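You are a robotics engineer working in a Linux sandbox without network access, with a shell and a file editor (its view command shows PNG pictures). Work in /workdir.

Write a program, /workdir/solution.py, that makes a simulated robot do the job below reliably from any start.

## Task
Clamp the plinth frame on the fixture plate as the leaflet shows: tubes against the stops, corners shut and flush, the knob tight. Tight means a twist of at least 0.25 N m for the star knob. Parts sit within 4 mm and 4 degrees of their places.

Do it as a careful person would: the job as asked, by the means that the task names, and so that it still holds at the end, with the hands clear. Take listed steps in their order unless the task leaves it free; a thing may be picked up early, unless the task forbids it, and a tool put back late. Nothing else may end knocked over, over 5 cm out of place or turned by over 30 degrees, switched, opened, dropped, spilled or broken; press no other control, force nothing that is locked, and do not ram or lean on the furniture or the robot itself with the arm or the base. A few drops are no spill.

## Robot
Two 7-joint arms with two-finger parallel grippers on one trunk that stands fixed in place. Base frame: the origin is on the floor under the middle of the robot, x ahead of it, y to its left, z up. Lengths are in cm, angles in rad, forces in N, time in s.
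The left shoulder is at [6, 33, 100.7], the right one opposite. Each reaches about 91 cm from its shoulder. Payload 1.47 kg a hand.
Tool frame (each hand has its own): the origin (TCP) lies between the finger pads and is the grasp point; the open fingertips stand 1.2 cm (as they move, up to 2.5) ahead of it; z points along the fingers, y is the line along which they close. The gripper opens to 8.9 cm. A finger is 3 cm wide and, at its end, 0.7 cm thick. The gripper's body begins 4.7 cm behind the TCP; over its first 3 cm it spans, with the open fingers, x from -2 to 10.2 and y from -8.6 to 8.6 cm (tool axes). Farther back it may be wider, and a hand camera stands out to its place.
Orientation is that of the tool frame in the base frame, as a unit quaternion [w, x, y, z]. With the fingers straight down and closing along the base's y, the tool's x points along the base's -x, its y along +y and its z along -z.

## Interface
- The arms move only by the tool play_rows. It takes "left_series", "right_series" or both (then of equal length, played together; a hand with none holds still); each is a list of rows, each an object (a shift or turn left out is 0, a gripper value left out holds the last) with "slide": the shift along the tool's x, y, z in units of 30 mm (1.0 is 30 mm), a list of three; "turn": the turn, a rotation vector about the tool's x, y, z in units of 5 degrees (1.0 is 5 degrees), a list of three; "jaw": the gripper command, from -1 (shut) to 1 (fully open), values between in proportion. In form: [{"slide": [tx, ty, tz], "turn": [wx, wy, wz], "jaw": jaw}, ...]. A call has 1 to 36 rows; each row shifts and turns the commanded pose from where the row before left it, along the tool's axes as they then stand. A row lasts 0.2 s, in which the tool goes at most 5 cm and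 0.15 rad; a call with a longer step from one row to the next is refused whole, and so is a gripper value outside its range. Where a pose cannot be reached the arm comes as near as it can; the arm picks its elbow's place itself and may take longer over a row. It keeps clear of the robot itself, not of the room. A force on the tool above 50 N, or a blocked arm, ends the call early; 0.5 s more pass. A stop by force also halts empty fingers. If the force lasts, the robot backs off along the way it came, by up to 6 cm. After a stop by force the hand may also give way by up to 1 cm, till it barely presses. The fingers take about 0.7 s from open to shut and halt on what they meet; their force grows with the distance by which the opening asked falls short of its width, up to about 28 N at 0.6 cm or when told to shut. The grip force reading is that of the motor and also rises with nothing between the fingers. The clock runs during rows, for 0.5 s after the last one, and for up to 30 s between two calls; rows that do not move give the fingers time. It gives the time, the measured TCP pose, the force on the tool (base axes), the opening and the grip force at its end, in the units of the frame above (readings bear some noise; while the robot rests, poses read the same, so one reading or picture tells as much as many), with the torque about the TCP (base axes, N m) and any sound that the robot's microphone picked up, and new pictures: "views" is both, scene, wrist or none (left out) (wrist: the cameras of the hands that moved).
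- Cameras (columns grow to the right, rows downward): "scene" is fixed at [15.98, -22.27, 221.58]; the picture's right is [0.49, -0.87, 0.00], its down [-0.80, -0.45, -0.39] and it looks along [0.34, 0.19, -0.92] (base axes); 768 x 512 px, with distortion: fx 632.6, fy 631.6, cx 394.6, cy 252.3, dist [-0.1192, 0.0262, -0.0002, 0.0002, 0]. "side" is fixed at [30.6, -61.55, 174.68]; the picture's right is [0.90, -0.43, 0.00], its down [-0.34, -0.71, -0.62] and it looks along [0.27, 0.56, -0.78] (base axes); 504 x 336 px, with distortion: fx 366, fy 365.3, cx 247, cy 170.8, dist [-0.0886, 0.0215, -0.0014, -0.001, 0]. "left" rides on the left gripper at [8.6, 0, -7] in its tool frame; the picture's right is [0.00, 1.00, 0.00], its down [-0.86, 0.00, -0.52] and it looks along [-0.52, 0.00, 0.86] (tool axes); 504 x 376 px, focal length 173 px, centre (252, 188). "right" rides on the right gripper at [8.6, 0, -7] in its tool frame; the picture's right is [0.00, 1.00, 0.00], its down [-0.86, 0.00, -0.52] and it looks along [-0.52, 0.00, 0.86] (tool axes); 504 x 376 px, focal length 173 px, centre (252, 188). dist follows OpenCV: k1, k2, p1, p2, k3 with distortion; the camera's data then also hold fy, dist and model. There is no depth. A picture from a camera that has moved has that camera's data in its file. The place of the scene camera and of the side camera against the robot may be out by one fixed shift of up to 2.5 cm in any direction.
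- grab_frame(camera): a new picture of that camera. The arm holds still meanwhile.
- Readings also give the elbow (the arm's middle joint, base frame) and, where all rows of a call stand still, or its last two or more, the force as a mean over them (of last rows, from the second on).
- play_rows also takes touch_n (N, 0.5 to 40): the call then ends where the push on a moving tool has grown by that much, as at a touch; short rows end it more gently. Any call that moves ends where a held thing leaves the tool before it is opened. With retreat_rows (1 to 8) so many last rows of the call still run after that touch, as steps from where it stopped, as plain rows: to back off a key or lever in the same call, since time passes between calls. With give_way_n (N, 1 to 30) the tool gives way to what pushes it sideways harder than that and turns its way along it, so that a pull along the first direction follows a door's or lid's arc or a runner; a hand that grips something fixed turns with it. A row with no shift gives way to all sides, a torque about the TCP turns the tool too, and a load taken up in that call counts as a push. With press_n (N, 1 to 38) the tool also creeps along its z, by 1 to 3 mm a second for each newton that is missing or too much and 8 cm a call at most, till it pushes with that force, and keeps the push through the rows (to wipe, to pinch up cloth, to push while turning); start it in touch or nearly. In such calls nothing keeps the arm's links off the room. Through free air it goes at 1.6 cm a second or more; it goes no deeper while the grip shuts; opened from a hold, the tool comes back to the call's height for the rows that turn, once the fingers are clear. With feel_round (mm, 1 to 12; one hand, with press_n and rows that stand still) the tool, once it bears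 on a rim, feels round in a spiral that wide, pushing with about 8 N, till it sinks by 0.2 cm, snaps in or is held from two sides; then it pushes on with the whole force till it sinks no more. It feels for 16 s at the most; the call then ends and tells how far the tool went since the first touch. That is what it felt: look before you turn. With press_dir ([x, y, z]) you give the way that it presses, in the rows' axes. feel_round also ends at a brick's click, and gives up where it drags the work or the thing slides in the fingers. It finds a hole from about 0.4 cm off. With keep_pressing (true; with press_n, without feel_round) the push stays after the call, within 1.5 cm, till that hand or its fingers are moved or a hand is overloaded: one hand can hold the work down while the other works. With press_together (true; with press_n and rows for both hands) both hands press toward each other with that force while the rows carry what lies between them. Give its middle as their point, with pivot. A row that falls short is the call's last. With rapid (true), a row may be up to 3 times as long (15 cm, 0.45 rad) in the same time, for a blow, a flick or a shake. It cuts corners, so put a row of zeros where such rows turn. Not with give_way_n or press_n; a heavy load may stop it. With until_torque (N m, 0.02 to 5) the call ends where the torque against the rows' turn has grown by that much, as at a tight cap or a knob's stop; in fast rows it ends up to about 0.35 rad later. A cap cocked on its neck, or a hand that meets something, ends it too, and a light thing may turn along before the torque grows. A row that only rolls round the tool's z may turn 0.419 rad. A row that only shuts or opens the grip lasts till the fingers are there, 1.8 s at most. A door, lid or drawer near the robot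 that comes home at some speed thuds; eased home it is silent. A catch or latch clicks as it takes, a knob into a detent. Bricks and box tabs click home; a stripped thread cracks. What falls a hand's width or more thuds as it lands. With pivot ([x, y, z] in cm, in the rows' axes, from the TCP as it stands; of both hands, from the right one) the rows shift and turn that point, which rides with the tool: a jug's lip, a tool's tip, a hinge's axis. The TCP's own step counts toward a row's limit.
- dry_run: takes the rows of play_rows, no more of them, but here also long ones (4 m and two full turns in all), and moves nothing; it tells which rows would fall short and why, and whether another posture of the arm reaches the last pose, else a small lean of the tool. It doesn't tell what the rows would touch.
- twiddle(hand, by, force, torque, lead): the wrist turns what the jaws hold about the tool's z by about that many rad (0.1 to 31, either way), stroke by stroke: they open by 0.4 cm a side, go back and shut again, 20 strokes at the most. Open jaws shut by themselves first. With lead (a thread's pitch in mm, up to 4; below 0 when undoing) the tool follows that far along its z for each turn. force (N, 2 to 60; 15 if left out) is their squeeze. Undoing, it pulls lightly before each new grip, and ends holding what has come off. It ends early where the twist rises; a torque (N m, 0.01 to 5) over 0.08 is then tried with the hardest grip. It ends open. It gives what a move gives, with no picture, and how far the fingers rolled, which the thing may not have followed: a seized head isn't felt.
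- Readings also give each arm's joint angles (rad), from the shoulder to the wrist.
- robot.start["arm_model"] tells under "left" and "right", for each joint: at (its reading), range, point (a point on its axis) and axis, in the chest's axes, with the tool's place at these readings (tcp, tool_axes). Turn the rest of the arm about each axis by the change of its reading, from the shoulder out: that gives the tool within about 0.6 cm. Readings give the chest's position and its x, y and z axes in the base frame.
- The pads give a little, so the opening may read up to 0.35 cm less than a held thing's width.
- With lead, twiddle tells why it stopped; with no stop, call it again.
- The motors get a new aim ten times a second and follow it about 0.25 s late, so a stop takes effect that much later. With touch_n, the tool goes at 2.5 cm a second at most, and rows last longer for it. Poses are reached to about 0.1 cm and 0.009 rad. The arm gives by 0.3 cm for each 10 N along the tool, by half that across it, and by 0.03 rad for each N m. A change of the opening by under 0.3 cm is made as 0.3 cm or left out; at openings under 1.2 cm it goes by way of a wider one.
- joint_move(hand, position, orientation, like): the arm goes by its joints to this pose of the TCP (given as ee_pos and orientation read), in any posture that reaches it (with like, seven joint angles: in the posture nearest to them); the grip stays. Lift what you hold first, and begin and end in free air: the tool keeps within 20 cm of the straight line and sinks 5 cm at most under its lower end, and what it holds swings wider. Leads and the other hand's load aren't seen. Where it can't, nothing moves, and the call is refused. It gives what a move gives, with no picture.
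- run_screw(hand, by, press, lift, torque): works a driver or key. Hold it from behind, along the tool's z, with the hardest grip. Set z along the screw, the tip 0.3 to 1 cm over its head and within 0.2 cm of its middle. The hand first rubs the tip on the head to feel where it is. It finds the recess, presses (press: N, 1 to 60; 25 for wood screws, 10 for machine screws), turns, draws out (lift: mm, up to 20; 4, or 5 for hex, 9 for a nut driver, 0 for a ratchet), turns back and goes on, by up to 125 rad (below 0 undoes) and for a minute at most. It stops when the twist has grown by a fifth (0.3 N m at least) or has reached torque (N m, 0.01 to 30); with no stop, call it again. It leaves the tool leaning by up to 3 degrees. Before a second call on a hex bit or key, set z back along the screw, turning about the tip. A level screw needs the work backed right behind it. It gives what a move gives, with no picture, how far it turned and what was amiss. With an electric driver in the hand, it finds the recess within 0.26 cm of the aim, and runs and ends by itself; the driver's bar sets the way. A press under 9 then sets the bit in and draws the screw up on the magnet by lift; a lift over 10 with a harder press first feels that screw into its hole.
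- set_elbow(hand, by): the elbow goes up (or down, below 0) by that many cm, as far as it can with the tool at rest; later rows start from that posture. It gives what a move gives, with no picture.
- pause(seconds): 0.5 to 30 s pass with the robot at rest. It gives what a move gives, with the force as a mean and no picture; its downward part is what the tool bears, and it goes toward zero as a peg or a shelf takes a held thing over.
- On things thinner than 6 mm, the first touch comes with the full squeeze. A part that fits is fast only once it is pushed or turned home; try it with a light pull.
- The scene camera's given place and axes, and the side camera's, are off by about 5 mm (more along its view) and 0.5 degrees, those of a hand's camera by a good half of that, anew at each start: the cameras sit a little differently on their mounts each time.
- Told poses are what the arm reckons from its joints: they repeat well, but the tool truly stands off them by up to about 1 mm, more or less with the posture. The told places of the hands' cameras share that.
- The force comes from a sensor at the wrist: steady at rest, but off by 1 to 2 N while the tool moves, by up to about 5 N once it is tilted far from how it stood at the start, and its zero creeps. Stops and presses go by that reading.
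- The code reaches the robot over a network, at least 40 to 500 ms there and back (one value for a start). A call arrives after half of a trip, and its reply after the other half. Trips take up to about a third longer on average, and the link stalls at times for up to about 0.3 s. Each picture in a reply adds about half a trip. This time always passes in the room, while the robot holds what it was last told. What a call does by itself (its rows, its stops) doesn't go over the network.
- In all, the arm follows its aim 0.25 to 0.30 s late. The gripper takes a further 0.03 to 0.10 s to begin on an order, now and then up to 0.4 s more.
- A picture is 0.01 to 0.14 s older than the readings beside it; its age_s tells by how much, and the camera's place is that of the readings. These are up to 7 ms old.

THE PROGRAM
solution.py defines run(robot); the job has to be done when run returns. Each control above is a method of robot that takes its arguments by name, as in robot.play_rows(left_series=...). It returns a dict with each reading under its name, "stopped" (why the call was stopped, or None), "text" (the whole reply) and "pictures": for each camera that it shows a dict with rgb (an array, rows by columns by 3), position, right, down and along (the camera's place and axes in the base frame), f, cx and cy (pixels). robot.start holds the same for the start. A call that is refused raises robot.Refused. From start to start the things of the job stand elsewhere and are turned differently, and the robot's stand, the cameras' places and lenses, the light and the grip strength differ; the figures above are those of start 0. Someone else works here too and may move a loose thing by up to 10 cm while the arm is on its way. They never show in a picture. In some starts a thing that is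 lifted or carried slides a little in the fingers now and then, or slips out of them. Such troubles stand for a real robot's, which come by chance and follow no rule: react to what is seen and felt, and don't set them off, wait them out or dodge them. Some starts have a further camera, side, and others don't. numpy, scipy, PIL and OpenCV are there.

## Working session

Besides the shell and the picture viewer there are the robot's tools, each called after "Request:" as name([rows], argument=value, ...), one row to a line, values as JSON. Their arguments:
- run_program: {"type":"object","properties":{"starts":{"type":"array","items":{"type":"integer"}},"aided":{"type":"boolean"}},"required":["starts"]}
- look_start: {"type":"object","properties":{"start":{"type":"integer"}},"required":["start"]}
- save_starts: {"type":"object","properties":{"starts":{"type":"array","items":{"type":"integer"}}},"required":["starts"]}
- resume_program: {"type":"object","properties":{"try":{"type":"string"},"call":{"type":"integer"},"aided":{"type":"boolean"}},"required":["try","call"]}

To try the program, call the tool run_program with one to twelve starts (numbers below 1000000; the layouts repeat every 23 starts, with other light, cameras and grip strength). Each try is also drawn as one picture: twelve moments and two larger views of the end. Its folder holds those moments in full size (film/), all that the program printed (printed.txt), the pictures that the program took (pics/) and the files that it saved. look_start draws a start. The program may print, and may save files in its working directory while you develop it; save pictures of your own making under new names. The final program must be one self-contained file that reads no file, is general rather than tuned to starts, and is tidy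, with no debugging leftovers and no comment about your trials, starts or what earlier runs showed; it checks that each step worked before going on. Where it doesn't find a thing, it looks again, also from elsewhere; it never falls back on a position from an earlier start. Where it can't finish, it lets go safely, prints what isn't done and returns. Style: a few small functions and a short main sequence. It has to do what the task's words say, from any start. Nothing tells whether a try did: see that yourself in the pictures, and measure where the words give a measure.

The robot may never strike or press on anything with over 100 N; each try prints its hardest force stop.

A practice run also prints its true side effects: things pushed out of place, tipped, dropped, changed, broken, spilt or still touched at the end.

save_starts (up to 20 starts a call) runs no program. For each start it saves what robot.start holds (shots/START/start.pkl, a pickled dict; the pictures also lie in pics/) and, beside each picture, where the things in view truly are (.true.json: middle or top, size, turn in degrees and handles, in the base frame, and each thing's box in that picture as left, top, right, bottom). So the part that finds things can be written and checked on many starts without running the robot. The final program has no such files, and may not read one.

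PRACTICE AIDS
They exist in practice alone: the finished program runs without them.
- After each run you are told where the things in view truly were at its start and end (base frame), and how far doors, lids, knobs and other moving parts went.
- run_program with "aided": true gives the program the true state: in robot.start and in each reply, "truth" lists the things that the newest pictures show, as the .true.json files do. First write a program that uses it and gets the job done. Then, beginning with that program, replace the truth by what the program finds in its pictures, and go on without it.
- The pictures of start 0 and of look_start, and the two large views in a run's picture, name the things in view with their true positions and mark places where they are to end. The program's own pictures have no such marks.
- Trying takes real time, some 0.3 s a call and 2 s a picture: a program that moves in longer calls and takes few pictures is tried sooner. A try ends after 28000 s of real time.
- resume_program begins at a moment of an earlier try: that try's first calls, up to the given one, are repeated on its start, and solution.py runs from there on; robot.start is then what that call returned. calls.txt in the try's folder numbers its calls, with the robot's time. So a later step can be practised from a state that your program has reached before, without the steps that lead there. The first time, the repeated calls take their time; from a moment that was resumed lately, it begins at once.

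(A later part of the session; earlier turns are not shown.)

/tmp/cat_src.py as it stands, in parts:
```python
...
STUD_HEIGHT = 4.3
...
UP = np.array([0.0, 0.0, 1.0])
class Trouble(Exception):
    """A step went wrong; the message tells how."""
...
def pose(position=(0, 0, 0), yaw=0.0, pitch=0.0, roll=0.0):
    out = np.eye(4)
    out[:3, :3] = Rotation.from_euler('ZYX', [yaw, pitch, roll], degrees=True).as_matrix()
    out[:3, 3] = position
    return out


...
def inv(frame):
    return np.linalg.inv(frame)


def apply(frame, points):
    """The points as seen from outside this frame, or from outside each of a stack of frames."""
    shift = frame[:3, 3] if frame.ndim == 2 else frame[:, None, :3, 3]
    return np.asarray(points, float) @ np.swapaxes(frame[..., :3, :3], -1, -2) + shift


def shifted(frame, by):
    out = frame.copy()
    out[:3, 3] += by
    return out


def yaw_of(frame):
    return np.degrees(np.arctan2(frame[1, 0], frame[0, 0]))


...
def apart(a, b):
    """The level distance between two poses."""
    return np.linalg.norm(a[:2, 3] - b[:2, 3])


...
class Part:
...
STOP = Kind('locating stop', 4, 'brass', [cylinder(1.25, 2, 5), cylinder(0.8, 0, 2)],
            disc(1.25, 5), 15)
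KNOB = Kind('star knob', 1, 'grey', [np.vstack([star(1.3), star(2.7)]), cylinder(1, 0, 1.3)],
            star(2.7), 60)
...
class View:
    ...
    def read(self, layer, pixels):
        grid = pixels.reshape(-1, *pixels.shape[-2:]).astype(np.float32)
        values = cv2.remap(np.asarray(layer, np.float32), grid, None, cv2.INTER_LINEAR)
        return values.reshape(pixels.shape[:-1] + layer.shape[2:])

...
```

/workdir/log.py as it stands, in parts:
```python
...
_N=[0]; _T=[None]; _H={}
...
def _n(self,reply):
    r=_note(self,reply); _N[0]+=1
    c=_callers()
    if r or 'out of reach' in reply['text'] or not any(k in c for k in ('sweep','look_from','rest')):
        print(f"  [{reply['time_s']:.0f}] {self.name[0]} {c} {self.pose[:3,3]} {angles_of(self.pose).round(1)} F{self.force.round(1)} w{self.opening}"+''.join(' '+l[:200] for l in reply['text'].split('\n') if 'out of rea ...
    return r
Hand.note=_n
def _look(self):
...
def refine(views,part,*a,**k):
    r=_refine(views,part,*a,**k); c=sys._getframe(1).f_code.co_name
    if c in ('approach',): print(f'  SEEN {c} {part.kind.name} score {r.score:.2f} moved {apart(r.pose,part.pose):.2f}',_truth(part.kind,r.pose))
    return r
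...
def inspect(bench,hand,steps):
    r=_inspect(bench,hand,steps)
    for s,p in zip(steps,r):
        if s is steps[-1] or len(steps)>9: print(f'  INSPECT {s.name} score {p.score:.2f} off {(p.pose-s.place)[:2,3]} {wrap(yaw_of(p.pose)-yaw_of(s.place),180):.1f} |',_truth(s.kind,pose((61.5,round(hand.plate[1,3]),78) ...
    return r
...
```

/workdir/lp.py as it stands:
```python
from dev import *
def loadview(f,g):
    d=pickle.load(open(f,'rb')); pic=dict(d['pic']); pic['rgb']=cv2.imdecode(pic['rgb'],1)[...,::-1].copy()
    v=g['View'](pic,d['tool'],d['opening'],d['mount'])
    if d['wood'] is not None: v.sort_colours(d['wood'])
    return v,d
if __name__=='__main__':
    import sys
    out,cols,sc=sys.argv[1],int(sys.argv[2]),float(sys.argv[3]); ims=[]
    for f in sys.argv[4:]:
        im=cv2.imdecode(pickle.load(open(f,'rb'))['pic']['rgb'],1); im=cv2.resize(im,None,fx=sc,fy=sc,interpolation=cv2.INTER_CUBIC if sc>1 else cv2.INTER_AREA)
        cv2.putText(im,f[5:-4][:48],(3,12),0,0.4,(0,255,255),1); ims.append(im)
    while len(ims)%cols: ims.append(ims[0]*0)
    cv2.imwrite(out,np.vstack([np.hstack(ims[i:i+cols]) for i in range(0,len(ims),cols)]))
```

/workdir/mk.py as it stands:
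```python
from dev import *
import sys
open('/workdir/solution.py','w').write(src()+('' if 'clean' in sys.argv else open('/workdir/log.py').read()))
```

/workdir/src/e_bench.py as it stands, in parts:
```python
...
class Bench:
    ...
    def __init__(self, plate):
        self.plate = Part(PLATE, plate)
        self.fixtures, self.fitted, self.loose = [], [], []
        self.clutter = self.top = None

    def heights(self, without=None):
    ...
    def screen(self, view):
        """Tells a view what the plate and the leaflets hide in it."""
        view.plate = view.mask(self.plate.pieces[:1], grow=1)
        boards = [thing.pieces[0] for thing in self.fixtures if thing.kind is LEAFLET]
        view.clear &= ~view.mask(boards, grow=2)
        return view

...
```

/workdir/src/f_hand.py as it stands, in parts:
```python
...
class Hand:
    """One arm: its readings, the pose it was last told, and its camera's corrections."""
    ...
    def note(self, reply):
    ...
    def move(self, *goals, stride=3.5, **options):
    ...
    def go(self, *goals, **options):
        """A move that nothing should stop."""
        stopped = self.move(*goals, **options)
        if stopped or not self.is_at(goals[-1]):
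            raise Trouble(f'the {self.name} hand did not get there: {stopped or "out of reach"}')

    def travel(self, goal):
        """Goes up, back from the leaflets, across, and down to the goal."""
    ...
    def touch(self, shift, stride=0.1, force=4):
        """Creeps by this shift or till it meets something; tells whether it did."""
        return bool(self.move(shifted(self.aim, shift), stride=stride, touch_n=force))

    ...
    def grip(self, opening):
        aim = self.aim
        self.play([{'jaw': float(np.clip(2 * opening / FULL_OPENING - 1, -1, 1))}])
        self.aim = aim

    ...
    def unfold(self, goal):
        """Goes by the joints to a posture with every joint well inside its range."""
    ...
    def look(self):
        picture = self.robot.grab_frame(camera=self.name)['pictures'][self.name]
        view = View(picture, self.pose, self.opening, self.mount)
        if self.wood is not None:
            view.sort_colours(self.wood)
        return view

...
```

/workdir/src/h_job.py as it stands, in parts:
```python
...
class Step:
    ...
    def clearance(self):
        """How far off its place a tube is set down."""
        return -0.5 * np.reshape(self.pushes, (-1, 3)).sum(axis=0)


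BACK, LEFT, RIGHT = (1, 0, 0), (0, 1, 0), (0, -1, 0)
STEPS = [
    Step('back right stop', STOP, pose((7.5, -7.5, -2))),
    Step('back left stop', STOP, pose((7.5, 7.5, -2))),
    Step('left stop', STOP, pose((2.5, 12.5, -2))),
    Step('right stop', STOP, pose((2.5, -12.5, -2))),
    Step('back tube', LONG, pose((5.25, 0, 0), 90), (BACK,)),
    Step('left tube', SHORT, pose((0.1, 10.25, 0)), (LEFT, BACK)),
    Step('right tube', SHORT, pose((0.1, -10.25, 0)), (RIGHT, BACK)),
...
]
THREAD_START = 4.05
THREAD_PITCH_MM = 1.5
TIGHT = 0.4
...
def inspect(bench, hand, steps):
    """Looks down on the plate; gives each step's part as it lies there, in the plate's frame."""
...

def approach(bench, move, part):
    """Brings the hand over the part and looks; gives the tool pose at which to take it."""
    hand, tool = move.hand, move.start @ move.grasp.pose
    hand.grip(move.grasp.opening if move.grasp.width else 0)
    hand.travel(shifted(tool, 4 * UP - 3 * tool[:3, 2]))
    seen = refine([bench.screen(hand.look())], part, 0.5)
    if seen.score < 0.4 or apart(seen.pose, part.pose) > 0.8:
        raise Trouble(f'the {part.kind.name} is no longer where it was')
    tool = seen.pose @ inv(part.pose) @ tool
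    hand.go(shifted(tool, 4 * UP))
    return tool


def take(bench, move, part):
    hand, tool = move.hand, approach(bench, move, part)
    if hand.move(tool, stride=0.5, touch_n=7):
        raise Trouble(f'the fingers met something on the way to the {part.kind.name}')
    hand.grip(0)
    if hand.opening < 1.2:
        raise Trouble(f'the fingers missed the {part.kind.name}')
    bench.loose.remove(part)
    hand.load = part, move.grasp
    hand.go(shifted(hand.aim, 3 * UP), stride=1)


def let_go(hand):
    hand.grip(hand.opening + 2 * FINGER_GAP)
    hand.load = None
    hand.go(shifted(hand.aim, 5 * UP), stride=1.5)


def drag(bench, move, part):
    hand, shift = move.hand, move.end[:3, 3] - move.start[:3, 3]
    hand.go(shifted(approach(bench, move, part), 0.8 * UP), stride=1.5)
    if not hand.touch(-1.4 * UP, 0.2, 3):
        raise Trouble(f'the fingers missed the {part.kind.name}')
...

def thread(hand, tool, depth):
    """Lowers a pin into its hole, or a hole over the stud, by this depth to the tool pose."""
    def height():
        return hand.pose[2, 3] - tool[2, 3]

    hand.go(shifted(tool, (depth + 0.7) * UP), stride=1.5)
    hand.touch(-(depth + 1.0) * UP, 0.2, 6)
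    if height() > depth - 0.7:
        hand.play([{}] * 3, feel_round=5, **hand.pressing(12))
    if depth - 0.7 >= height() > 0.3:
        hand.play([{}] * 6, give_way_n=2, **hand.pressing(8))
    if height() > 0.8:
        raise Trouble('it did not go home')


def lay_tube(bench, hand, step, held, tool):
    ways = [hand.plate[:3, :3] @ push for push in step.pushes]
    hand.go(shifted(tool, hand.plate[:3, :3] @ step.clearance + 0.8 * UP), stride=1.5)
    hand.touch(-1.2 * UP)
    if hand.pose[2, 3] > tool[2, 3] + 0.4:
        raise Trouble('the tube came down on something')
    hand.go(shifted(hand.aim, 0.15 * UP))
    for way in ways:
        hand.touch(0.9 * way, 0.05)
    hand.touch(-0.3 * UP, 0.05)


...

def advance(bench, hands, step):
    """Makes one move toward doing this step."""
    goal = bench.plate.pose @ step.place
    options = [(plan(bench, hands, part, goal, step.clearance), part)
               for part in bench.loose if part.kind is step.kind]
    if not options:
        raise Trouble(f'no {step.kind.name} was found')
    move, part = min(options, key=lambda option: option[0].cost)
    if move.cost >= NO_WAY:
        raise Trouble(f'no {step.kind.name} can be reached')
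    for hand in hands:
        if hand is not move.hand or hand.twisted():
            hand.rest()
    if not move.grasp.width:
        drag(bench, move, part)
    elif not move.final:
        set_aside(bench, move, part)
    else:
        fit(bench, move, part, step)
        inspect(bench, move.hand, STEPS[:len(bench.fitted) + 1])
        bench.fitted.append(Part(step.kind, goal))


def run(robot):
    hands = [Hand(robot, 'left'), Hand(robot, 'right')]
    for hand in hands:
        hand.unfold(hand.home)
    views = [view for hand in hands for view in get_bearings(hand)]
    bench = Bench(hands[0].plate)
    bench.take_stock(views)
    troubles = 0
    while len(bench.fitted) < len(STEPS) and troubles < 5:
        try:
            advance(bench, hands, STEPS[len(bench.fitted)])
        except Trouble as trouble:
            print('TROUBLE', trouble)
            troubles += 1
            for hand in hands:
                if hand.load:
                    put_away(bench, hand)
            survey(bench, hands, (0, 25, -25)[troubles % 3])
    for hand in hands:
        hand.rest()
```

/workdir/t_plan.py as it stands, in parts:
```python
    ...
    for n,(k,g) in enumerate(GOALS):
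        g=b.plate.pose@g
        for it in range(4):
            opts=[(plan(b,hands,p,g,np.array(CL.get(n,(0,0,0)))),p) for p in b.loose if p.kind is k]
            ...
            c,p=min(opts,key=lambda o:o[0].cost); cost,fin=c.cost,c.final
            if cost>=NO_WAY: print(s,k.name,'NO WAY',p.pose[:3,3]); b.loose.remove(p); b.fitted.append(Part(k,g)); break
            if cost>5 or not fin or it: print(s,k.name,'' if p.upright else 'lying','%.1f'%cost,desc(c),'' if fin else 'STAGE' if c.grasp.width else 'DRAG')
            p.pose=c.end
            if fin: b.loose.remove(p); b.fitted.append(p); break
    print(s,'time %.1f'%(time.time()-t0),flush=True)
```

View /workdir/v/m.png

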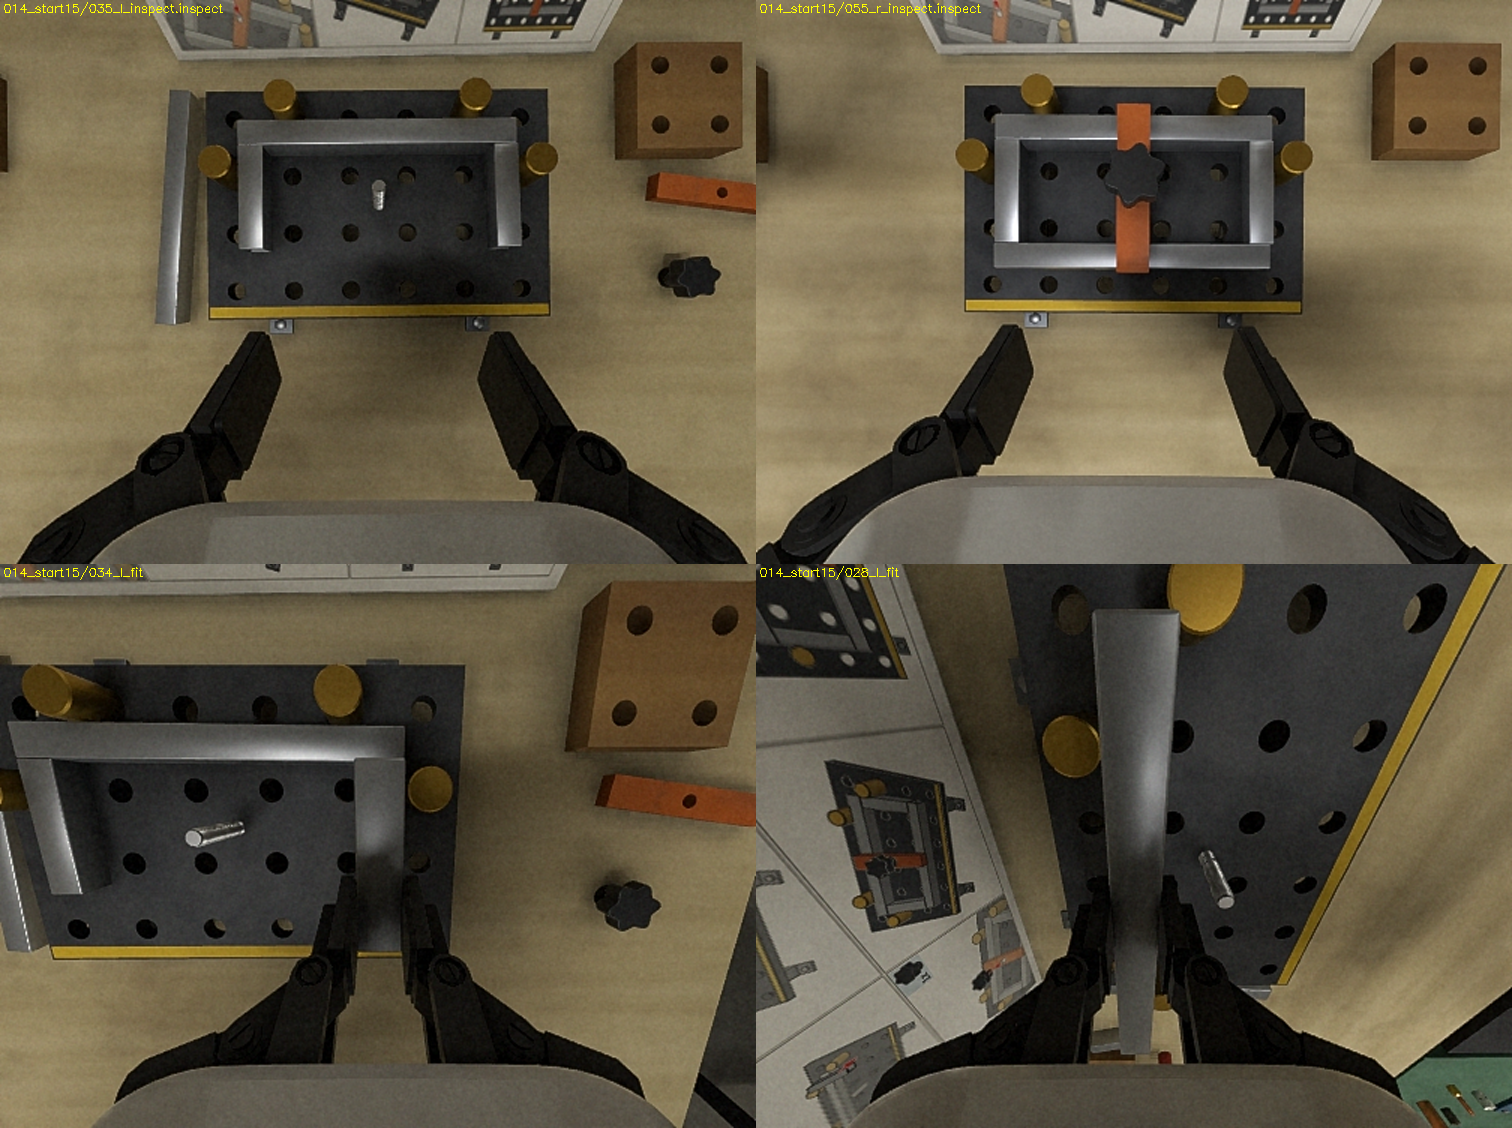

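```bash
cd /workdir
python3 - <<'EOF'
s=open('src/h_job.py').read()
a=s.index('def approach('); b=s.index('def let_go(')
s=s[:a]+'''def approach(bench, move, part):
    """Brings the hand over the part, looking as it comes; gives the tool pose at which to take it."""
    hand, tool = move.hand, move.start @ move.grasp.pose
    hand.grip(move.grasp.opening if move.grasp.width else 0)
    hand.travel(shifted(tool, 4 * UP - 3 * tool[:3, 2]))
    seen = sight(bench, hand, part)
    tool = seen.pose @ inv(part.pose) @ tool
    hand.go(shifted(tool, 3.2 * UP))
    sight(bench, hand, seen)
    return tool


def sight(bench, hand, part):
    seen = refine([bench.screen(hand.look())], part, 0.5)
    if seen.score < 0.4 or apart(seen.pose, part.pose) > 0.8:
        raise Trouble(f'the {part.kind.name} is no longer where it was')
    return seen


def pick_up(hand, tool, part, grasp):
    if hand.move(tool, stride=0.5, touch_n=7):
        raise Trouble(f'the fingers met something on the way to the {part.kind.name}')
    hand.grip(0)
    if hand.opening < 1.2:
        raise Trouble(f'the fingers missed the {part.kind.name}')
    hand.load = part, grasp


def take(bench, move, part):
    pick_up(move.hand, approach(bench, move, part), part, move.grasp)
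    bench.loose.remove(part)
    move.hand.go(shifted(move.hand.aim, 3 * UP), stride=1)


'''+s[b:]
a=s.index('def lay_tube('); b=s.index('def advance(')
s=s[:a]+'''def lay_tube(hand, step, tool):
    """Sets a tube down beside its place and pushes it home, leaving no strain in the grip."""
    hand.go(shifted(tool, hand.plate[:3, :3] @ step.clearance + 0.8 * UP), stride=1.5)
    hand.touch(-1.4 * UP)
    if hand.pose[2, 3] > tool[2, 3] + 0.7:
        raise Trouble('the tube came down on something')
    hand.go(shifted(hand.aim, 0.15 * UP))
    for push in step.pushes:
        way, free = hand.plate[:3, :3] @ push, hand.force
        hand.touch(way * (way @ (tool - hand.aim)[:3, 3] + (0.45 if push == BACK else 0.25)), 0.05)
        if push != BACK:
            hand.go(shifted(hand.aim, -way * max((free - hand.force) @ way - 0.5, 0) / SIDE_STIFFNESS))
    hand.touch(-0.3 * UP, 0.05, 3)


def tighten(hand, tool):
    start = shifted(tool, THREAD_LENGTH * UP)
    hand.go(shifted(start, 1.0 * UP), stride=1.5)
    hand.touch(-1.6 * UP, 0.1, 5)
    height = hand.pose[2, 3]
    if height > start[2, 3] + 0.6:
        raise Trouble('the knob did not find the stud')
    hand.load = None
    for _ in range(5):
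        stopped = hand.note(hand.robot.twiddle(hand=hand.name, by=15, force=15, torque=TIGHT,
                                               lead=THREAD_PITCH_MM))
        if stopped:
            break
    tight = 'torque asked for' in (stopped or '') and height - hand.pose[2, 3] > THREAD_LENGTH / 2
    hand.go(shifted(hand.aim, 10 * UP))
    hand.unfold(hand.home)
    if not tight:
        raise Trouble('the knob did not run down tight')


def fit(bench, move, part, step):
    """Puts the part in its place, looks, and takes a tube again while it is not quite there."""
    hand = move.hand
    held = inv(bench.plate.pose @ step.place) @ move.end @ move.grasp.held
    tool = hand.plate @ step.place @ held
    take(bench, move, part)
    hand.travel(shifted(tool, hand.plate[:3, :3] @ step.clearance + 5 * UP))
    hand.look()
    for tolerance in (0.1, 0.13, 0.25):
        if step.kind is KNOB:
            tighten(hand, tool)
        else:
            lay_tube(hand, step, tool) if step.pushes else thread(hand, tool, step.kind)
            let_go(hand)
        seen = inspect(bench, hand, bench.done + [step])[-1]
        if step.error(seen) < (tolerance if step.pushes else 0.35):
            return
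        if not step.pushes or step.error(seen) > 0.8 or tolerance == 0.25:
            raise Trouble(f'the {step.name} is not in its place')
        there = hand.plate @ pose(seen.pose[:3, 3], yaw_of(step.place)) @ held
        hand.grip(move.grasp.opening)
        hand.travel(shifted(there, 3.5 * UP))
        pick_up(hand, there, part, move.grasp)
        hand.go(shifted(hand.aim, 0.5 * UP))


'''+s[b:]
s=s.replace('''def thread(hand, tool, depth):
    """Lowers a pin into its hole, or a hole over the stud, by this depth to the tool pose."""
''','''def thread(hand, tool, kind):
    """Lowers a stop's pin into its hole, or the bar's hole over the stud."""
    depth = 2 if kind is STOP else STUD_HEIGHT - 2

''')
s=s.replace("THREAD_START = 4.05","THREAD_LENGTH = 0.85\nSIDE_STIFFNESS = 17.0")
s=s.replace('''        inspect(bench, move.hand, STEPS[:len(bench.fitted) + 1])
        bench.fitted.append(Part(step.kind, goal))''','''        bench.done.append(step)''')
s=s.replace('''.sum(axis=0)

''','''.sum(axis=0)

    def error(self, seen):
        """How far the ends of a part, as seen in the plate's frame, are from their places."""
        if seen.score < 0.35:
            return np.inf
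        reach = self.kind.top[:, 0].max() * (self.kind.period == 180)
        ends = [(reach, 0, 0), (-reach, 0, 0)]
        return np.linalg.norm(apply(seen.pose, ends) - apply(self.place, ends), axis=1).max()

''',1)
s=s.replace("len(bench.fitted) < len(STEPS)","len(bench.done) < len(STEPS)").replace("STEPS[len(bench.fitted)]","STEPS[len(bench.done)]")
open('src/h_job.py','w').write(s)
s=open('src/e_bench.py').read()
s=s.replace("self.fixtures, self.fitted, self.loose = [], [], []\n        self.clutter = self.top = None\n","""self.fixtures, self.loose, self.done = [], [], []
        self.clutter = self.top = None

    @property
    def fitted(self):
        return [Part(step.kind, self.plate.pose @ step.place) for step in self.done]
""")
open('src/e_bench.py','w').write(s)
s=open('log.py').read()
s=s.replace("c in ('approach',)","c in ('sight',)").replace("len(bench.fitted)","len(bench.done)")
s=s.replace("print(f'  INSPECT {s.name} score {p.score:.2f}","print(f'  INSPECT {s.name} score {p.score:.2f} error {s.error(p):.2f}")
s=s.replace("""    return r
Hand.note=_n""","""    extra=[l for l in reply['text'].split('\\n') if not l.startswith(('left_','right_','chest','time','stopped','left joints','right joints','left hand out','right hand out'))]
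    if extra and _N[0]>2: print('      TEXT',extra)
    return r
Hand.note=_n""")
open('log.py','w').write(s)
s=open('t_plan.py').read()
s=s.replace("b.fitted.append(Part(k,g))","b.done.append(S(k,g0))").replace("b.fitted.append(p)","b.done.append(S(k,g0))").replace("        g=b.plate.pose@g\n","        g0=g; g=b.plate.pose@g\n").replace("CL={","import collections; S=collections.namedtuple('S','kind place')\nCL={")
open('t_plan.py','w').write(s)
EOF
python3 mk.py; python3 -c "import solution"
```

```text
(no output)
```

Request:
run_program(starts=[0,2,4,13,14,17,22,6], aided=true)

```text
start 0: the program ran to its end; ended at 733 s after 387 calls; force stops 0; side effects: none; picture: runs/015_start0/film.png
truly, at the start (base frame, cm): locating stop middle [61.4, -11.2, 76.5], turned 46.0 degrees; locating stop middle [72.0, -22.8, 76.9], turned -95.0 degrees; locating stop middle [65.9, -27.9, 76.9], turned -95.0 degrees; locating stop middle [84.1, -29.3, 76.5], turned 5.0 degrees; long tube middle [56.8, 27.3, 75.0], turned 5.0 degrees; short tube middle [57.0, 40.8, 75.0], turned -171.0 degrees; short tube middle [83.6, 33.7, 75.0], turned -162.0 degrees; long tube middle [59.7, 35.3, 75.0], turned -5.0 degrees; clamp bar middle [63.1, -34.0, 74.6], turned 88.0 degrees; star knob middle [54.1, -14.8, 75.3], turned 35.0 degrees; push cap middle [55.5, 47.5, 74.8], turned -90.0 degrees; ball handle middle [61.5, 47.0, 76.5], turned -90.0 degrees; angle stop middle [68.5, 46.0, 76.5], turned -90.0 degrees; bending lever middle [60.7, 53.5, 76.2], turned 0.0 degrees; tall stop middle [73.5, 46.0, 77.3], turned -90.0 degrees; short stop rack middle [71.0, 46.0, 75.0], turned -90.0 degrees
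truly, at the end (base frame, cm): locating stop middle [64.0, 18.5, 78.5], turned 125.0 degrees; locating stop middle [69.0, 13.5, 78.5], turned -65.0 degrees; locating stop middle [69.0, -1.5, 78.5], turned -64.0 degrees; locating stop middle [64.0, -6.5, 78.5], turned 31.0 degrees; long tube middle [56.8, 27.3, 75.0], turned 5.0 degrees; short tube middle [61.6, 16.3, 79.0], turned 179.0 degrees; short tube middle [62.0, -4.3, 80.2], turned -180.0 degrees; long tube middle [66.4, 6.0, 79.0], turned -92.0 degrees; clamp bar middle [63.1, -34.0, 74.6], turned 88.0 degrees; star knob middle [54.1, -14.8, 75.3], turned 35.0 degrees; ball handle middle [61.5, 47.0, 76.5], turned -90.0 degrees; push cap middle [55.5, 47.5, 74.8], turned -90.0 degrees; angle stop middle [68.5, 46.0, 76.5], turned -90.0 degrees; bending lever middle [60.7, 53.5, 76.2], turned 0.0 degrees; tall stop middle [73.5, 46.0, 77.3], turned -90.0 degrees; short stop rack middle [71.0, 46.0, 75.0], turned -90.0 degrees
TROUBLE the right hand did not get there: stopped in row 3 (right hand): the held thing left the tool; the commanded pose is now the measured one
TROUBLE the right hand did not get there: stopped in row 9 (right hand): the held thing left the tool; the commanded pose is now the measured one
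TROUBLE the left hand did not get there: out of reach
TROUBLE the right tube is not in its place
TROUBLE no short tube was found

start 2: the program ran to its end; ended at 511 s after 252 calls; force stops 0; side effects: bender angle stop tipped; bender rack was pushed out of place; bender angle stop was pushed out of place; picture: runs/015_start2/film.png
truly, at the start (base frame, cm): locating stop middle [68.1, -12.8, 76.5], turned 5.0 degrees; locating stop middle [81.7, -23.5, 75.3], turned -87.0 degrees; locating stop middle [59.4, -30.7, 76.5], turned -86.0 degrees; locating stop middle [85.8, -27.2, 76.5], turned 143.0 degrees; long tube middle [60.8, 27.3, 75.0], turned 174.0 degrees; short tube middle [42.6, 37.0, 75.0], turned 154.0 degrees; short tube middle [73.5, 38.3, 75.0], turned -22.0 degrees; long tube middle [65.0, 32.0, 75.0], turned 0.0 degrees; clamp bar middle [45.4, 0.6, 74.6], turned 111.0 degrees; star knob middle [60.7, -22.7, 75.3], turned -99.0 degrees; push cap middle [55.5, 47.5, 74.8], turned -90.0 degrees; ball handle middle [61.5, 47.0, 76.5], turned -90.0 degrees
truly, at the end (base frame, cm): locating stop middle [69.0, 13.5, 78.5], turned 35.0 degrees; locating stop middle [64.0, -6.5, 78.5], turned 52.0 degrees; locating stop middle [69.0, -1.5, 78.5], turned -56.0 degrees; locating stop middle [64.0, 18.5, 78.5], turned 172.0 degrees; long tube middle [60.8, 27.3, 75.0], turned 174.0 degrees; short tube middle [42.6, 37.0, 75.0], turned 154.0 degrees; short tube middle [74.2, 37.7, 75.0], turned -19.0 degrees; long tube middle [65.0, 32.0, 75.0], turned 0.0 degrees; clamp bar middle [45.4, 0.6, 74.6], turned 111.0 degrees; star knob middle [60.7, -22.7, 75.3], turned -99.0 degrees; ball handle middle [59.1, 48.6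, 76.5], turned -61.0 degrees; tall stop middle [68.3, 42.5, 77.3], turned -122.0 degrees; push cap middle [55.5, 47.5, 74.8], turned -90.0 degrees; angle stop middle [60.9, 47.7, 74.8], turned -57.0 degrees; short stop rack middle [65.8, 42.3, 75.0], turned -87.0 degrees; bending lever middle [60.7, 53.5, 76.2], turned 0.0 degrees
TROUBLE the right hand did not get there: stopped in row 21 (right hand): the held thing left the tool; the commanded pose is now the measured one
TROUBLE the right hand did not get there: out of reach
TROUBLE no locating stop was found
TROUBLE the left hand did not get there: stopped in row 3 (left hand): the held thing left the tool; the commanded pose is now the measured one
TROUBLE no locating stop was found

start 4: the program ran to its end; ended at 824 s after 348 calls; force stops 0; side effects: none; picture: runs/015_start4/film.png
truly, at the start (base frame, cm): locating stop middle [69.2, -15.7, 76.9], turned -90.0 degrees; locating stop middle [85.2, -21.7, 76.5], turned -52.0 degrees; locating stop middle [69.2, -21.3, 76.9], turned -90.0 degrees; locating stop middle [73.6, -29.2, 75.2], turned -1.0 degrees; long tube middle [56.0, 28.8, 75.0], turned 171.0 degrees; short tube middle [65.1, 44.7, 75.0], turned 10.0 degrees; short tube middle [84.4, 45.0, 75.0], turned -82.0 degrees; long tube middle [66.6, 37.7, 75.0], turned -3.0 degrees; clamp bar middle [53.1, -16.8, 74.6], turned 151.0 degrees; star knob middle [61.5, -12.8, 75.3], turned 72.0 degrees; push cap middle [55.5, 52.5, 74.8], turned -90.0 degrees; bending lever middle [60.7, 58.5, 76.2], turned 0.0 degrees; ball handle middle [61.5, 52.0, 76.5], turned -90.0 degrees; angle stop middle [68.5, 51.0, 76.5], turned -90.0 degrees
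truly, at the end (base frame, cm): locating stop middle [69.0, 3.5, 78.5], turned -76.0 degrees; locating stop middle [64.0, 23.5, 78.5], turned -12.0 degrees; locating stop middle [69.0, 18.5, 78.5], turned -59.0 degrees; locating stop middle [64.0, -1.5, 78.5], turned 177.0 degrees; long tube middle [56.5, 11.0, 79.0], turned 90.0 degrees; short tube middle [61.6, 21.3, 79.0], turned 0.0 degrees; short tube middle [61.6, 0.7, 79.0], turned 0.0 degrees; long tube middle [66.8, 11.0, 79.0], turned -90.0 degrees; clamp bar middle [61.6, 11.0, 80.6], turned 90.0 degrees; star knob middle [61.5, 11.0, 82.5], turned 155.0 degrees; ball handle middle [61.5, 52.0, 76.5], turned -90.0 degrees; push cap middle [55.5, 52.5, 74.8], turned -90.0 degrees; angle stop middle [68.5, 51.0, 76.5], turned -90.0 degrees; tall stop middle [73.5, 51.0, 77.3], turned -90.0 degrees; short stop rack middle [71.0, 51.0, 75.0], turned -90.0 degrees; bending lever middle [60.7, 58.5, 76.2], turned 0.0 degrees
TROUBLE the left hand did not get there: out of reach

start 13: the program ran to its end; ended at 959 s after 453 calls; force stops 0; side effects: none; picture: runs/015_start13/film.png
truly, at the start (base frame, cm): locating stop middle [74.6, -22.1, 76.9], turned -88.0 degrees; locating stop middle [88.0, -20.7, 75.3], turned 91.0 degrees; locating stop middle [69.2, -18.8, 76.5], turned 89.0 degrees; locating stop middle [77.4, -34.4, 75.3], turned 177.0 degrees; long tube middle [60.2, 26.9, 75.0], turned 7.0 degrees; short tube middle [51.5, 40.0, 75.0], turned 164.0 degrees; short tube middle [77.8, 33.2, 75.0], turned -125.0 degrees; long tube middle [57.0, 32.6, 75.0], turned 2.0 degrees; clamp bar middle [45.5, -22.6, 74.6], turned -146.0 degrees; star knob middle [61.6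, -25.7, 75.3], turned -64.0 degrees; push cap middle [55.5, 47.5, 74.8], turned -90.0 degrees; ball handle middle [61.5, 47.0, 76.5], turned -90.0 degrees
truly, at the end (base frame, cm): locating stop middle [69.0, 13.5, 78.5], turned -75.0 degrees; locating stop middle [64.0, -6.5, 78.5], turned -172.0 degrees; locating stop middle [69.0, -1.5, 78.5], turned 104.0 degrees; locating stop middle [64.0, 18.5, 78.5], turned -138.0 degrees; long tube middle [56.5, 6.0, 79.0], turned -90.0 degrees; short tube middle [61.6, 16.2, 79.0], turned -180.0 degrees; short tube middle [61.6, -4.3, 79.0], turned -180.0 degrees; long tube middle [66.8, 6.0, 79.0], turned -90.0 degrees; clamp bar middle [61.6, 6.1, 80.6], turned -90.0 degrees; star knob middle [45.5, 6.2, 75.3], turned 0.0 degrees; ball handle middle [61.5, 47.0, 76.5], turned -90.0 degrees; push cap middle [55.5, 47.5, 74.8], turned -90.0 degrees; angle stop middle [68.5, 46.0, 76.5], turned -90.0 degrees; bending lever middle [60.7, 53.5, 76.2], turned 0.0 degrees; tall stop middle [73.5, 46.0, 77.3], turned -90.0 degrees; short stop rack middle [71.0, 46.0, 75.0], turned -90.0 degrees
TROUBLE the locating stop is no longer where it was
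TROUBLE no locating stop can be reached
TROUBLE the fingers missed the locating stop
TROUBLE the locating stop is no longer where it was
REFUSED it found no way there; nothing moved
TROUBLE the right hand did not get there: out of reach

start 14: the program ran to its end; ended at 922 s after 429 calls; force stops 1, the hardest at 50 N; side effects: none; picture: runs/015_start14/film.png
truly, at the start (base frame, cm): locating stop middle [72.6, -13.4, 76.5], turned -24.0 degrees; locating stop middle [74.8, -20.7, 76.9], turned -90.0 degrees; locating stop middle [66.5, -31.7, 76.5], turned 135.0 degrees; locating stop middle [81.1, -27.3, 75.2], turned 102.0 degrees; long tube middle [56.4, 24.5, 75.0], turned -171.0 degrees; short tube middle [44.2, 36.5, 75.0], turned 50.0 degrees; short tube middle [68.0, 35.9, 75.0], turned 12.0 degrees; long tube middle [71.5, 30.8, 75.0], turned -2.0 degrees; clamp bar middle [84.7, -25.5, 74.6], turned -172.0 degrees; star knob middle [60.4, -21.1, 75.3], turned -162.0 degrees; square stop rack middle [72.0, -23.5, 75.2], turned -90.0 degrees; push cap middle [55.5, 47.5, 74.8], turned -90.0 degrees; ball handle middle [61.5, 47.0, 76.5], turned -90.0 degrees
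truly, at the end (base frame, cm): locating stop middle [69.0, 13.5, 78.5], turned -28.0 degrees; locating stop middle [64.1, 18.9, 80.0], turned -56.0 degrees; locating stop middle [69.0, -1.5, 78.5], turned 169.0 degrees; locating stop middle [64.0, -6.5, 78.5], turned 124.0 degrees; long tube middle [56.4, 24.5, 75.0], turned -171.0 degrees; short tube middle [45.4, -1.9, 75.0], turned -45.0 degrees; short tube middle [62.0, 16.6, 79.0], turned 0.0 degrees; long tube middle [65.3, 5.9, 79.0], turned -101.0 degrees; clamp bar middle [84.7, -25.5, 74.6], turned -172.0 degrees; star knob middle [60.4, -21.1, 75.3], turned -162.0 degrees; ball handle middle [61.5, 47.0, 76.5], turned -90.0 degrees; angle stop middle [68.5, 46.0, 76.5], turned -90.0 degrees; bending lever middle [60.7, 53.5, 76.2], turned 0.0 degrees; tall stop middle [73.5, 46.0, 77.3], turned -90.0 degrees; short stop rack middle [71.0, 46.0, 75.0], turned -90.0 degrees; square stop rack middle [72.0, -23.5, 75.2], turned -90.0 degrees
TROUBLE the locating stop is no longer where it was
TROUBLE the left hand did not get there: stopped in row 1 (left hand): the force on the tool passed its limit at 50 N (the readings are from after the stop); the commanded pose is now the measured one
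TROUBLE the left tube is not in its place
TROUBLE the left hand did not get there: out of reach
TROUBLE the left hand did not get there: out of reach

start 17: the program ran to its end; ended at 842 s after 395 calls; force stops 0; side effects: none; picture: runs/015_start17/film.png
truly, at the start (base frame, cm): locating stop middle [67.0, -17.9, 76.9], turned -88.0 degrees; locating stop middle [82.6, -21.6, 76.5], turned -32.0 degrees; locating stop middle [67.2, -23.5, 76.9], turned -88.0 degrees; locating stop middle [61.2, -30.3, 76.5], turned 111.0 degrees; long tube middle [62.1, 22.1, 75.0], turned 3.0 degrees; short tube middle [58.1, 41.3, 75.0], turned -2.0 degrees; short tube middle [86.4, 40.4, 75.0], turned -62.0 degrees; long tube middle [55.9, 31.0, 75.0], turned 15.0 degrees; clamp bar middle [46.7, -0.3, 74.6], turned -64.0 degrees; star knob middle [45.2, -8.6, 75.3], turned -28.0 degrees; push cap middle [55.5, 47.5, 74.8], turned -90.0 degrees; square stop rack middle [69.9, -20.6, 75.2], turned -88.0 degrees; bending lever middle [60.7, 53.5, 76.2], turned 0.0 degrees; ball handle middle [61.5, 47.0, 76.5], turned -90.0 degrees; spacer ring middle [55.0, 85.5, 74.4], turned -90.0 degrees
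truly, at the end (base frame, cm): locating stop middle [69.0, -1.5, 78.5], turned -73.0 degrees; locating stop middle [64.0, -6.5, 78.5], turned -16.0 degrees; locating stop middle [64.0, 18.5, 78.5], turned -56.0 degrees; locating stop middle [69.0, 13.5, 78.5], turned 149.0 degrees; long tube middle [62.1, 22.1, 75.0], turned 3.0 degrees; short tube middle [61.7, 16.3, 79.0], turned 0.0 degrees; short tube middle [45.2, 30.2, 75.0], turned 0.0 degrees; long tube middle [66.3, 5.9, 79.0], turned -94.0 degrees; clamp bar middle [46.7, -0.3, 74.6], turned -64.0 degrees; star knob middle [45.2, -8.6, 75.3], turned -28.0 degrees; ball handle middle [61.5, 47.0, 76.5], turned -90.0 degrees; push cap middle [55.5, 47.5, 74.8], turned -90.0 degrees; angle stop middle [68.5, 46.0, 76.5], turned -90.0 degrees; bending lever middle [60.7, 53.5, 76.2], turned 0.0 degrees; tall stop middle [73.5, 46.0, 77.3], turned -90.0 degrees; short stop rack middle [71.0, 46.0, 75.0], turned -90.0 degrees
TROUBLE the short tube is no longer where it was
TROUBLE the left hand did not get there: out of reach
TROUBLE the left hand did not get there: stopped in row 1 (left hand): the held thing left the tool; the commanded pose is now the measured one
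TROUBLE the left hand did not get there: out of reach
TROUBLE the left hand did not get there: out of reach

start 22: the program ran to its end; ended at 805 s after 329 calls; force stops 0; side effects: none; picture: runs/015_start22/film.png
truly, at the start (base frame, cm): locating stop middle [66.6, -19.9, 76.9], turned -97.0 degrees; locating stop middle [89.0, -20.0, 76.5], turned 17.0 degrees; locating stop middle [64.5, -32.4, 76.5], turned 23.0 degrees; locating stop middle [77.7, -16.9, 76.5], turned 82.0 degrees; long tube middle [54.7, 26.4, 75.0], turned -4.0 degrees; short tube middle [69.9, 38.9, 75.0], turned -20.0 degrees; short tube middle [91.6, 35.6, 75.0], turned 76.0 degrees; long tube middle [64.8, 31.5, 75.0], turned 1.0 degrees; clamp bar middle [62.8, -11.8, 74.6], turned -86.0 degrees; star knob middle [42.3, -18.3, 75.3], turned -75.0 degrees; square stop rack middle [69.0, -23.1, 75.2], turned -97.0 degrees
truly, at the end (base frame, cm): locating stop middle [69.0, 13.5, 78.5], turned -81.0 degrees; locating stop middle [64.0, -6.5, 78.5], turned 9.0 degrees; locating stop middle [69.0, -1.5, 78.5], turned 54.0 degrees; locating stop middle [64.0, 18.5, 78.5], turned 73.0 degrees; long tube middle [56.5, 6.0, 79.0], turned -90.0 degrees; short tube middle [61.6, 16.3, 79.0], turned 0.0 degrees; short tube middle [61.6, -4.3, 79.0], turned 0.0 degrees; long tube middle [66.8, 6.0, 79.0], turned -90.0 degrees; clamp bar middle [61.6, 5.9, 80.6], turned -90.0 degrees; star knob middle [61.5, 6.0, 82.5], turned 138.0 degrees; ball handle middle [61.5, 47.0, 76.5], turned -90.0 degrees; push cap middle [55.5, 47.5, 74.8], turned -90.0 degrees; angle stop middle [68.5, 46.0, 76.5], turned -90.0 degrees; bending lever middle [60.7, 53.5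, 76.2], turned 0.0 degrees; tall stop middle [73.5, 46.0, 77.3], turned -90.0 degrees; short stop rack middle [71.0, 46.0, 75.0], turned -90.0 degrees
TROUBLE the left hand did not get there: out of reach
TROUBLE the right hand did not get there: out of reach

start 6: the program ran to its end; ended at 432 s after 227 calls; force stops 0; side effects: none; picture: runs/015_start6/film.png
truly, at the start (base frame, cm): locating stop middle [69.7, -12.3, 76.5], turned 158.0 degrees; locating stop middle [86.8, -21.5, 76.5], turned -78.0 degrees; locating stop middle [69.2, -26.3, 76.9], turned -90.0 degrees; locating stop middle [81.3, -29.9, 76.5], turned 4.0 degrees; long tube middle [62.3, 26.2, 75.0], turned 5.0 degrees; short tube middle [59.9, 39.2, 75.0], turned 70.0 degrees; short tube middle [89.3, 35.8, 75.0], turned -34.0 degrees; long tube middle [63.9, 31.4, 75.0], turned 3.0 degrees; clamp bar middle [41.2, -19.6, 74.6], turned 62.0 degrees; star knob middle [59.1, -10.7, 75.3], turned -160.0 degrees; push cap middle [55.5, 47.5, 74.8], turned -90.0 degrees; square stop rack middle [72.0, -23.5, 75.2], turned -90.0 degrees; ball handle middle [61.5, 47.0, 76.5], turned -90.0 degrees
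truly, at the end (base frame, cm): locating stop middle [64.0, 18.5, 78.5], turned 144.0 degrees; locating stop middle [84.5, -18.8, 75.3], turned -141.0 degrees; locating stop middle [69.0, -1.5, 78.5], turned -60.0 degrees; locating stop middle [69.0, 13.5, 78.5], turned 37.0 degrees; long tube middle [62.3, 26.2, 75.0], turned 5.0 degrees; short tube middle [59.9, 39.2, 75.0], turned 70.0 degrees; short tube middle [89.3, 35.8, 75.0], turned -34.0 degrees; long tube middle [63.9, 31.4, 75.0], turned 3.0 degrees; clamp bar middle [41.2, -19.6, 74.6], turned 62.0 degrees; star knob middle [59.1, -10.7, 75.3], turned -160.0 degrees; ball handle middle [61.5, 47.0, 76.5], turned -90.0 degrees; push cap middle [55.5, 47.5, 74.8], turned -90.0 degrees; angle stop middle [68.5, 46.0, 76.5], turned -90.0 degrees; bending lever middle [60.7, 53.5, 76.2], turned 0.0 degrees; tall stop middle [73.5, 46.0, 77.3], turned -90.0 degrees; short stop rack middle [71.0, 46.0, 75.0], turned -90.0 degrees
TROUBLE the right hand did not get there: stopped in row 5 (right hand): the held thing left the tool; the commanded pose is now the measured one
TROUBLE no locating stop can be reached
TROUBLE no locating stop can be reached
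TROUBLE no locating stop can be reached
TROUBLE no locating stop can be reached
```

```bash
cd /workdir; cat > tr.py <<'EOF'
import sys,re
f=sys.argv[1]; n=int(sys.argv[2]) if len(sys.argv)>2 else 3
L=open(f+'/log.txt').read().split('\n'); keep=set()
for i,l in enumerate(L):
    if l.startswith(('TROUBLE','REFUSED','Traceback')): keep|=set(range(i-n,i+1))
    if l.startswith('==') or 'TEXT' in l: keep.add(i)
    if l.startswith('STOCK') and 's' in sys.argv[3:]: keep.add(i)
for i in sorted(keep):
    if i>=0:
        l=re.sub(r' +',' ',L[i]).replace('locating ','').replace('stopped in ','').replace('the commanded pose is now the measured one','').replace('hand out of reach, approached as far as the arm can:','OOR')
        print(l[:420 if l.startswith('STOCK') else 230])
EOF
python3 tr.py runs/015_start2 3 s
```

```text
STOCK leaflet [77.5 5.4 74. ] 0.77 | leaflet [76.1 69.8 74. ] 0.58 | rack [ 72.1 -23.6 74. ] 0.90 | long tube [60.8 27.2 74. ] 0.94 | long tube [65. 31.9 74. ] 0.91 | short tube [42.6 36.8 74. ] 0.94 | short tube [73.5 38.3 74. ] 0.92 | clamp bar [45.5 0.6 74. ] 0.86 | star knob [ 60.7 -22.6 74. ] 0.93 | stop [ 85.8 -27.2 74. ] 0.91 | stop [ 59.5 -30.8 74. ] 0.90 | stop [ 68.2 -13. 74. ] 0.87 | stop [ 79.3 -23.7 75.2
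== fit stop back right stop cost 0.2 right at [ 59. -30.8 79.1] [-0. 10. -0.] w2.5
== fit stop back left stop cost 1.5 right at [ 67.4 -13. 79.3] [-0. 20. -0.] w2.5
 TEXT ['the right tool went since the first touch: [-0.1, -0.05, -0.07]']
== fit stop left stop cost 2.2 right at [ 84.1 -27.7 79.3] [15. 30. -0.] w2.5
== set_aside stop cost 9.9 right at [ 81.9 -23.6 77.2] [ 2. 20. -0.] w2.5
 [204] r set_aside.take.go [ 82. -23.61 80.03] [ 3. 20. -0.5] F[ 0.4 0.7 -1.8] w2.48
 [209] r set_aside.travel [ 47.5 -11.43 88.89] [80.9 19.6 -0.1] F[0.5 0.5 0.2] w0.0 heard: thud STOP row 21 (right hand): the held thing left the tool
 TEXT ['heard: thud']
TROUBLE the right hand did not get there: row 21 (right hand): the held thing left the tool; 
STOCK leaflet [77.6 5.5 74. ] 0.74 | leaflet [76.2 69.8 74. ] 0.65 | rack [ 72.1 -23.6 74. ] 0.88 | long tube [60.8 27.2 74. ] 0.92 | long tube [65. 31.9 74. ] 0.89 | short tube [42.6 36.8 74. ] 0.94 | short tube [73.5 38.3 74. ] 0.92 | clamp bar [45.6 0.5 74. ] 0.84 | star knob [ 60.8 -22.8 74. ] 0.92 | stop [40.4 -8.1 75.2] 0.87
== fit stop right stop cost 5.7 right at [ 45. -10.2 77.4] [-25. -33. -0.] w2.5
 TEXT ['the right tool went since the first touch: [-0.16, 0.24, -0.11]']
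 [305] r fit.thread [62.05 -7.4 81.32] [25.3 57.8 0.3] F[-1.1 0.6 7.9] w2.48
 [307] r fit.let_go.grip [62.08 -7.45 81.31] [25.3 57.8 0.3] F[0.1 2.2 0.1] w3.64
 [308] r fit.let_go.go [61.83 -7.13 85.73] [25.9 57.2 -0.4] F[-0.1 2. 0.2] w3.6
TROUBLE the right hand did not get there: out of reach
STOCK leaflet [77.6 5.4 74. ] 0.80 | rack [ 72. -23.5 74. ] 0.91 | long tube [60.8 27.2 74. ] 0.94 | long tube [65. 31.9 74. ] 0.93 | short tube [73.5 38.2 74. ] 0.95 | short tube [42.6 36.8 74. ] 0.94 | clamp bar [45.5 0.5 74. ] 0.88 | star knob [ 60.8 -22.7 74. ] 0.93
TROUBLE no stop was found
STOCK leaflet [77.6 5.5 74. ] 0.76 | leaflet [76.2 69.9 74. ] 0.59 | rack [ 72.1 -23.6 74. ] 0.91 | long tube [60.8 27.2 74. ] 0.95 | long tube [65. 31.9 74. ] 0.94 | short tube [42.6 36.8 74. ] 0.94 | short tube [73.5 38.2 74. ] 0.94 | clamp bar [45.5 0.6 74. ] 0.87 | star knob [ 60.7 -22.6 74. ] 0.94 | stop [68.9 46.3 74. ] 0.69
== fit stop right stop cost 3.7 left at [68.2 47.4 79.3] [-60. 20. -0.] w2.5
 [417] l fit.take.pick_up [68.22 47.27 79.25] [-59.7 20.1 -0.4] F[ 0.2 0.2 -0.1] w3.71
 [419] l fit.take.pick_up.grip [68.22 47.27 79.23] [-59.7 20.1 -0.4] F[ 0.1 0.2 -0.1] w1.61
 [420] l fit.take.go [68.23 47.32 82.22] [-59.7 20.1 -0.4] F[ 0. 0.3 -0.3] w0.0 STOP row 3 (left hand): the held thing left the tool
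TROUBLE the left hand did not get there: row 3 (left hand): the held thing left the tool; 
STOCK leaflet [77.6 5.5 74. ] 0.74 | leaflet [76.2 69.7 74. ] 0.68 | rack [ 72.1 -23.6 74. ] 0.88 | long tube [60.8 27.2 74. ] 0.92 | long tube [65. 32. 74.] 0.89 | short tube [42.5 36.8 74. ] 0.94 | short tube [74.2 37.6 74. ] 0.92 | clamp bar [45.6 0.5 74. ] 0.85 | star knob [ 60.7 -22.8 74. ] 0.93
TROUBLE no stop was found
STOCK leaflet [77.6 5.3 74. ] 0.80 | leaflet [76.1 69.7 74. ] 0.47 | rack [ 72. -23.5 74. ] 0.91 | long tube [60.8 27.2 74. ] 0.94 | long tube [65. 31.9 74. ] 0.93 | short tube [42.6 36.8 74. ] 0.95 | short tube [74.2 37.6 74. ] 0.94 | clamp bar [45.6 0.6 74. ] 0.88 | star knob [ 60.8 -22.7 74. ] 0.92
```

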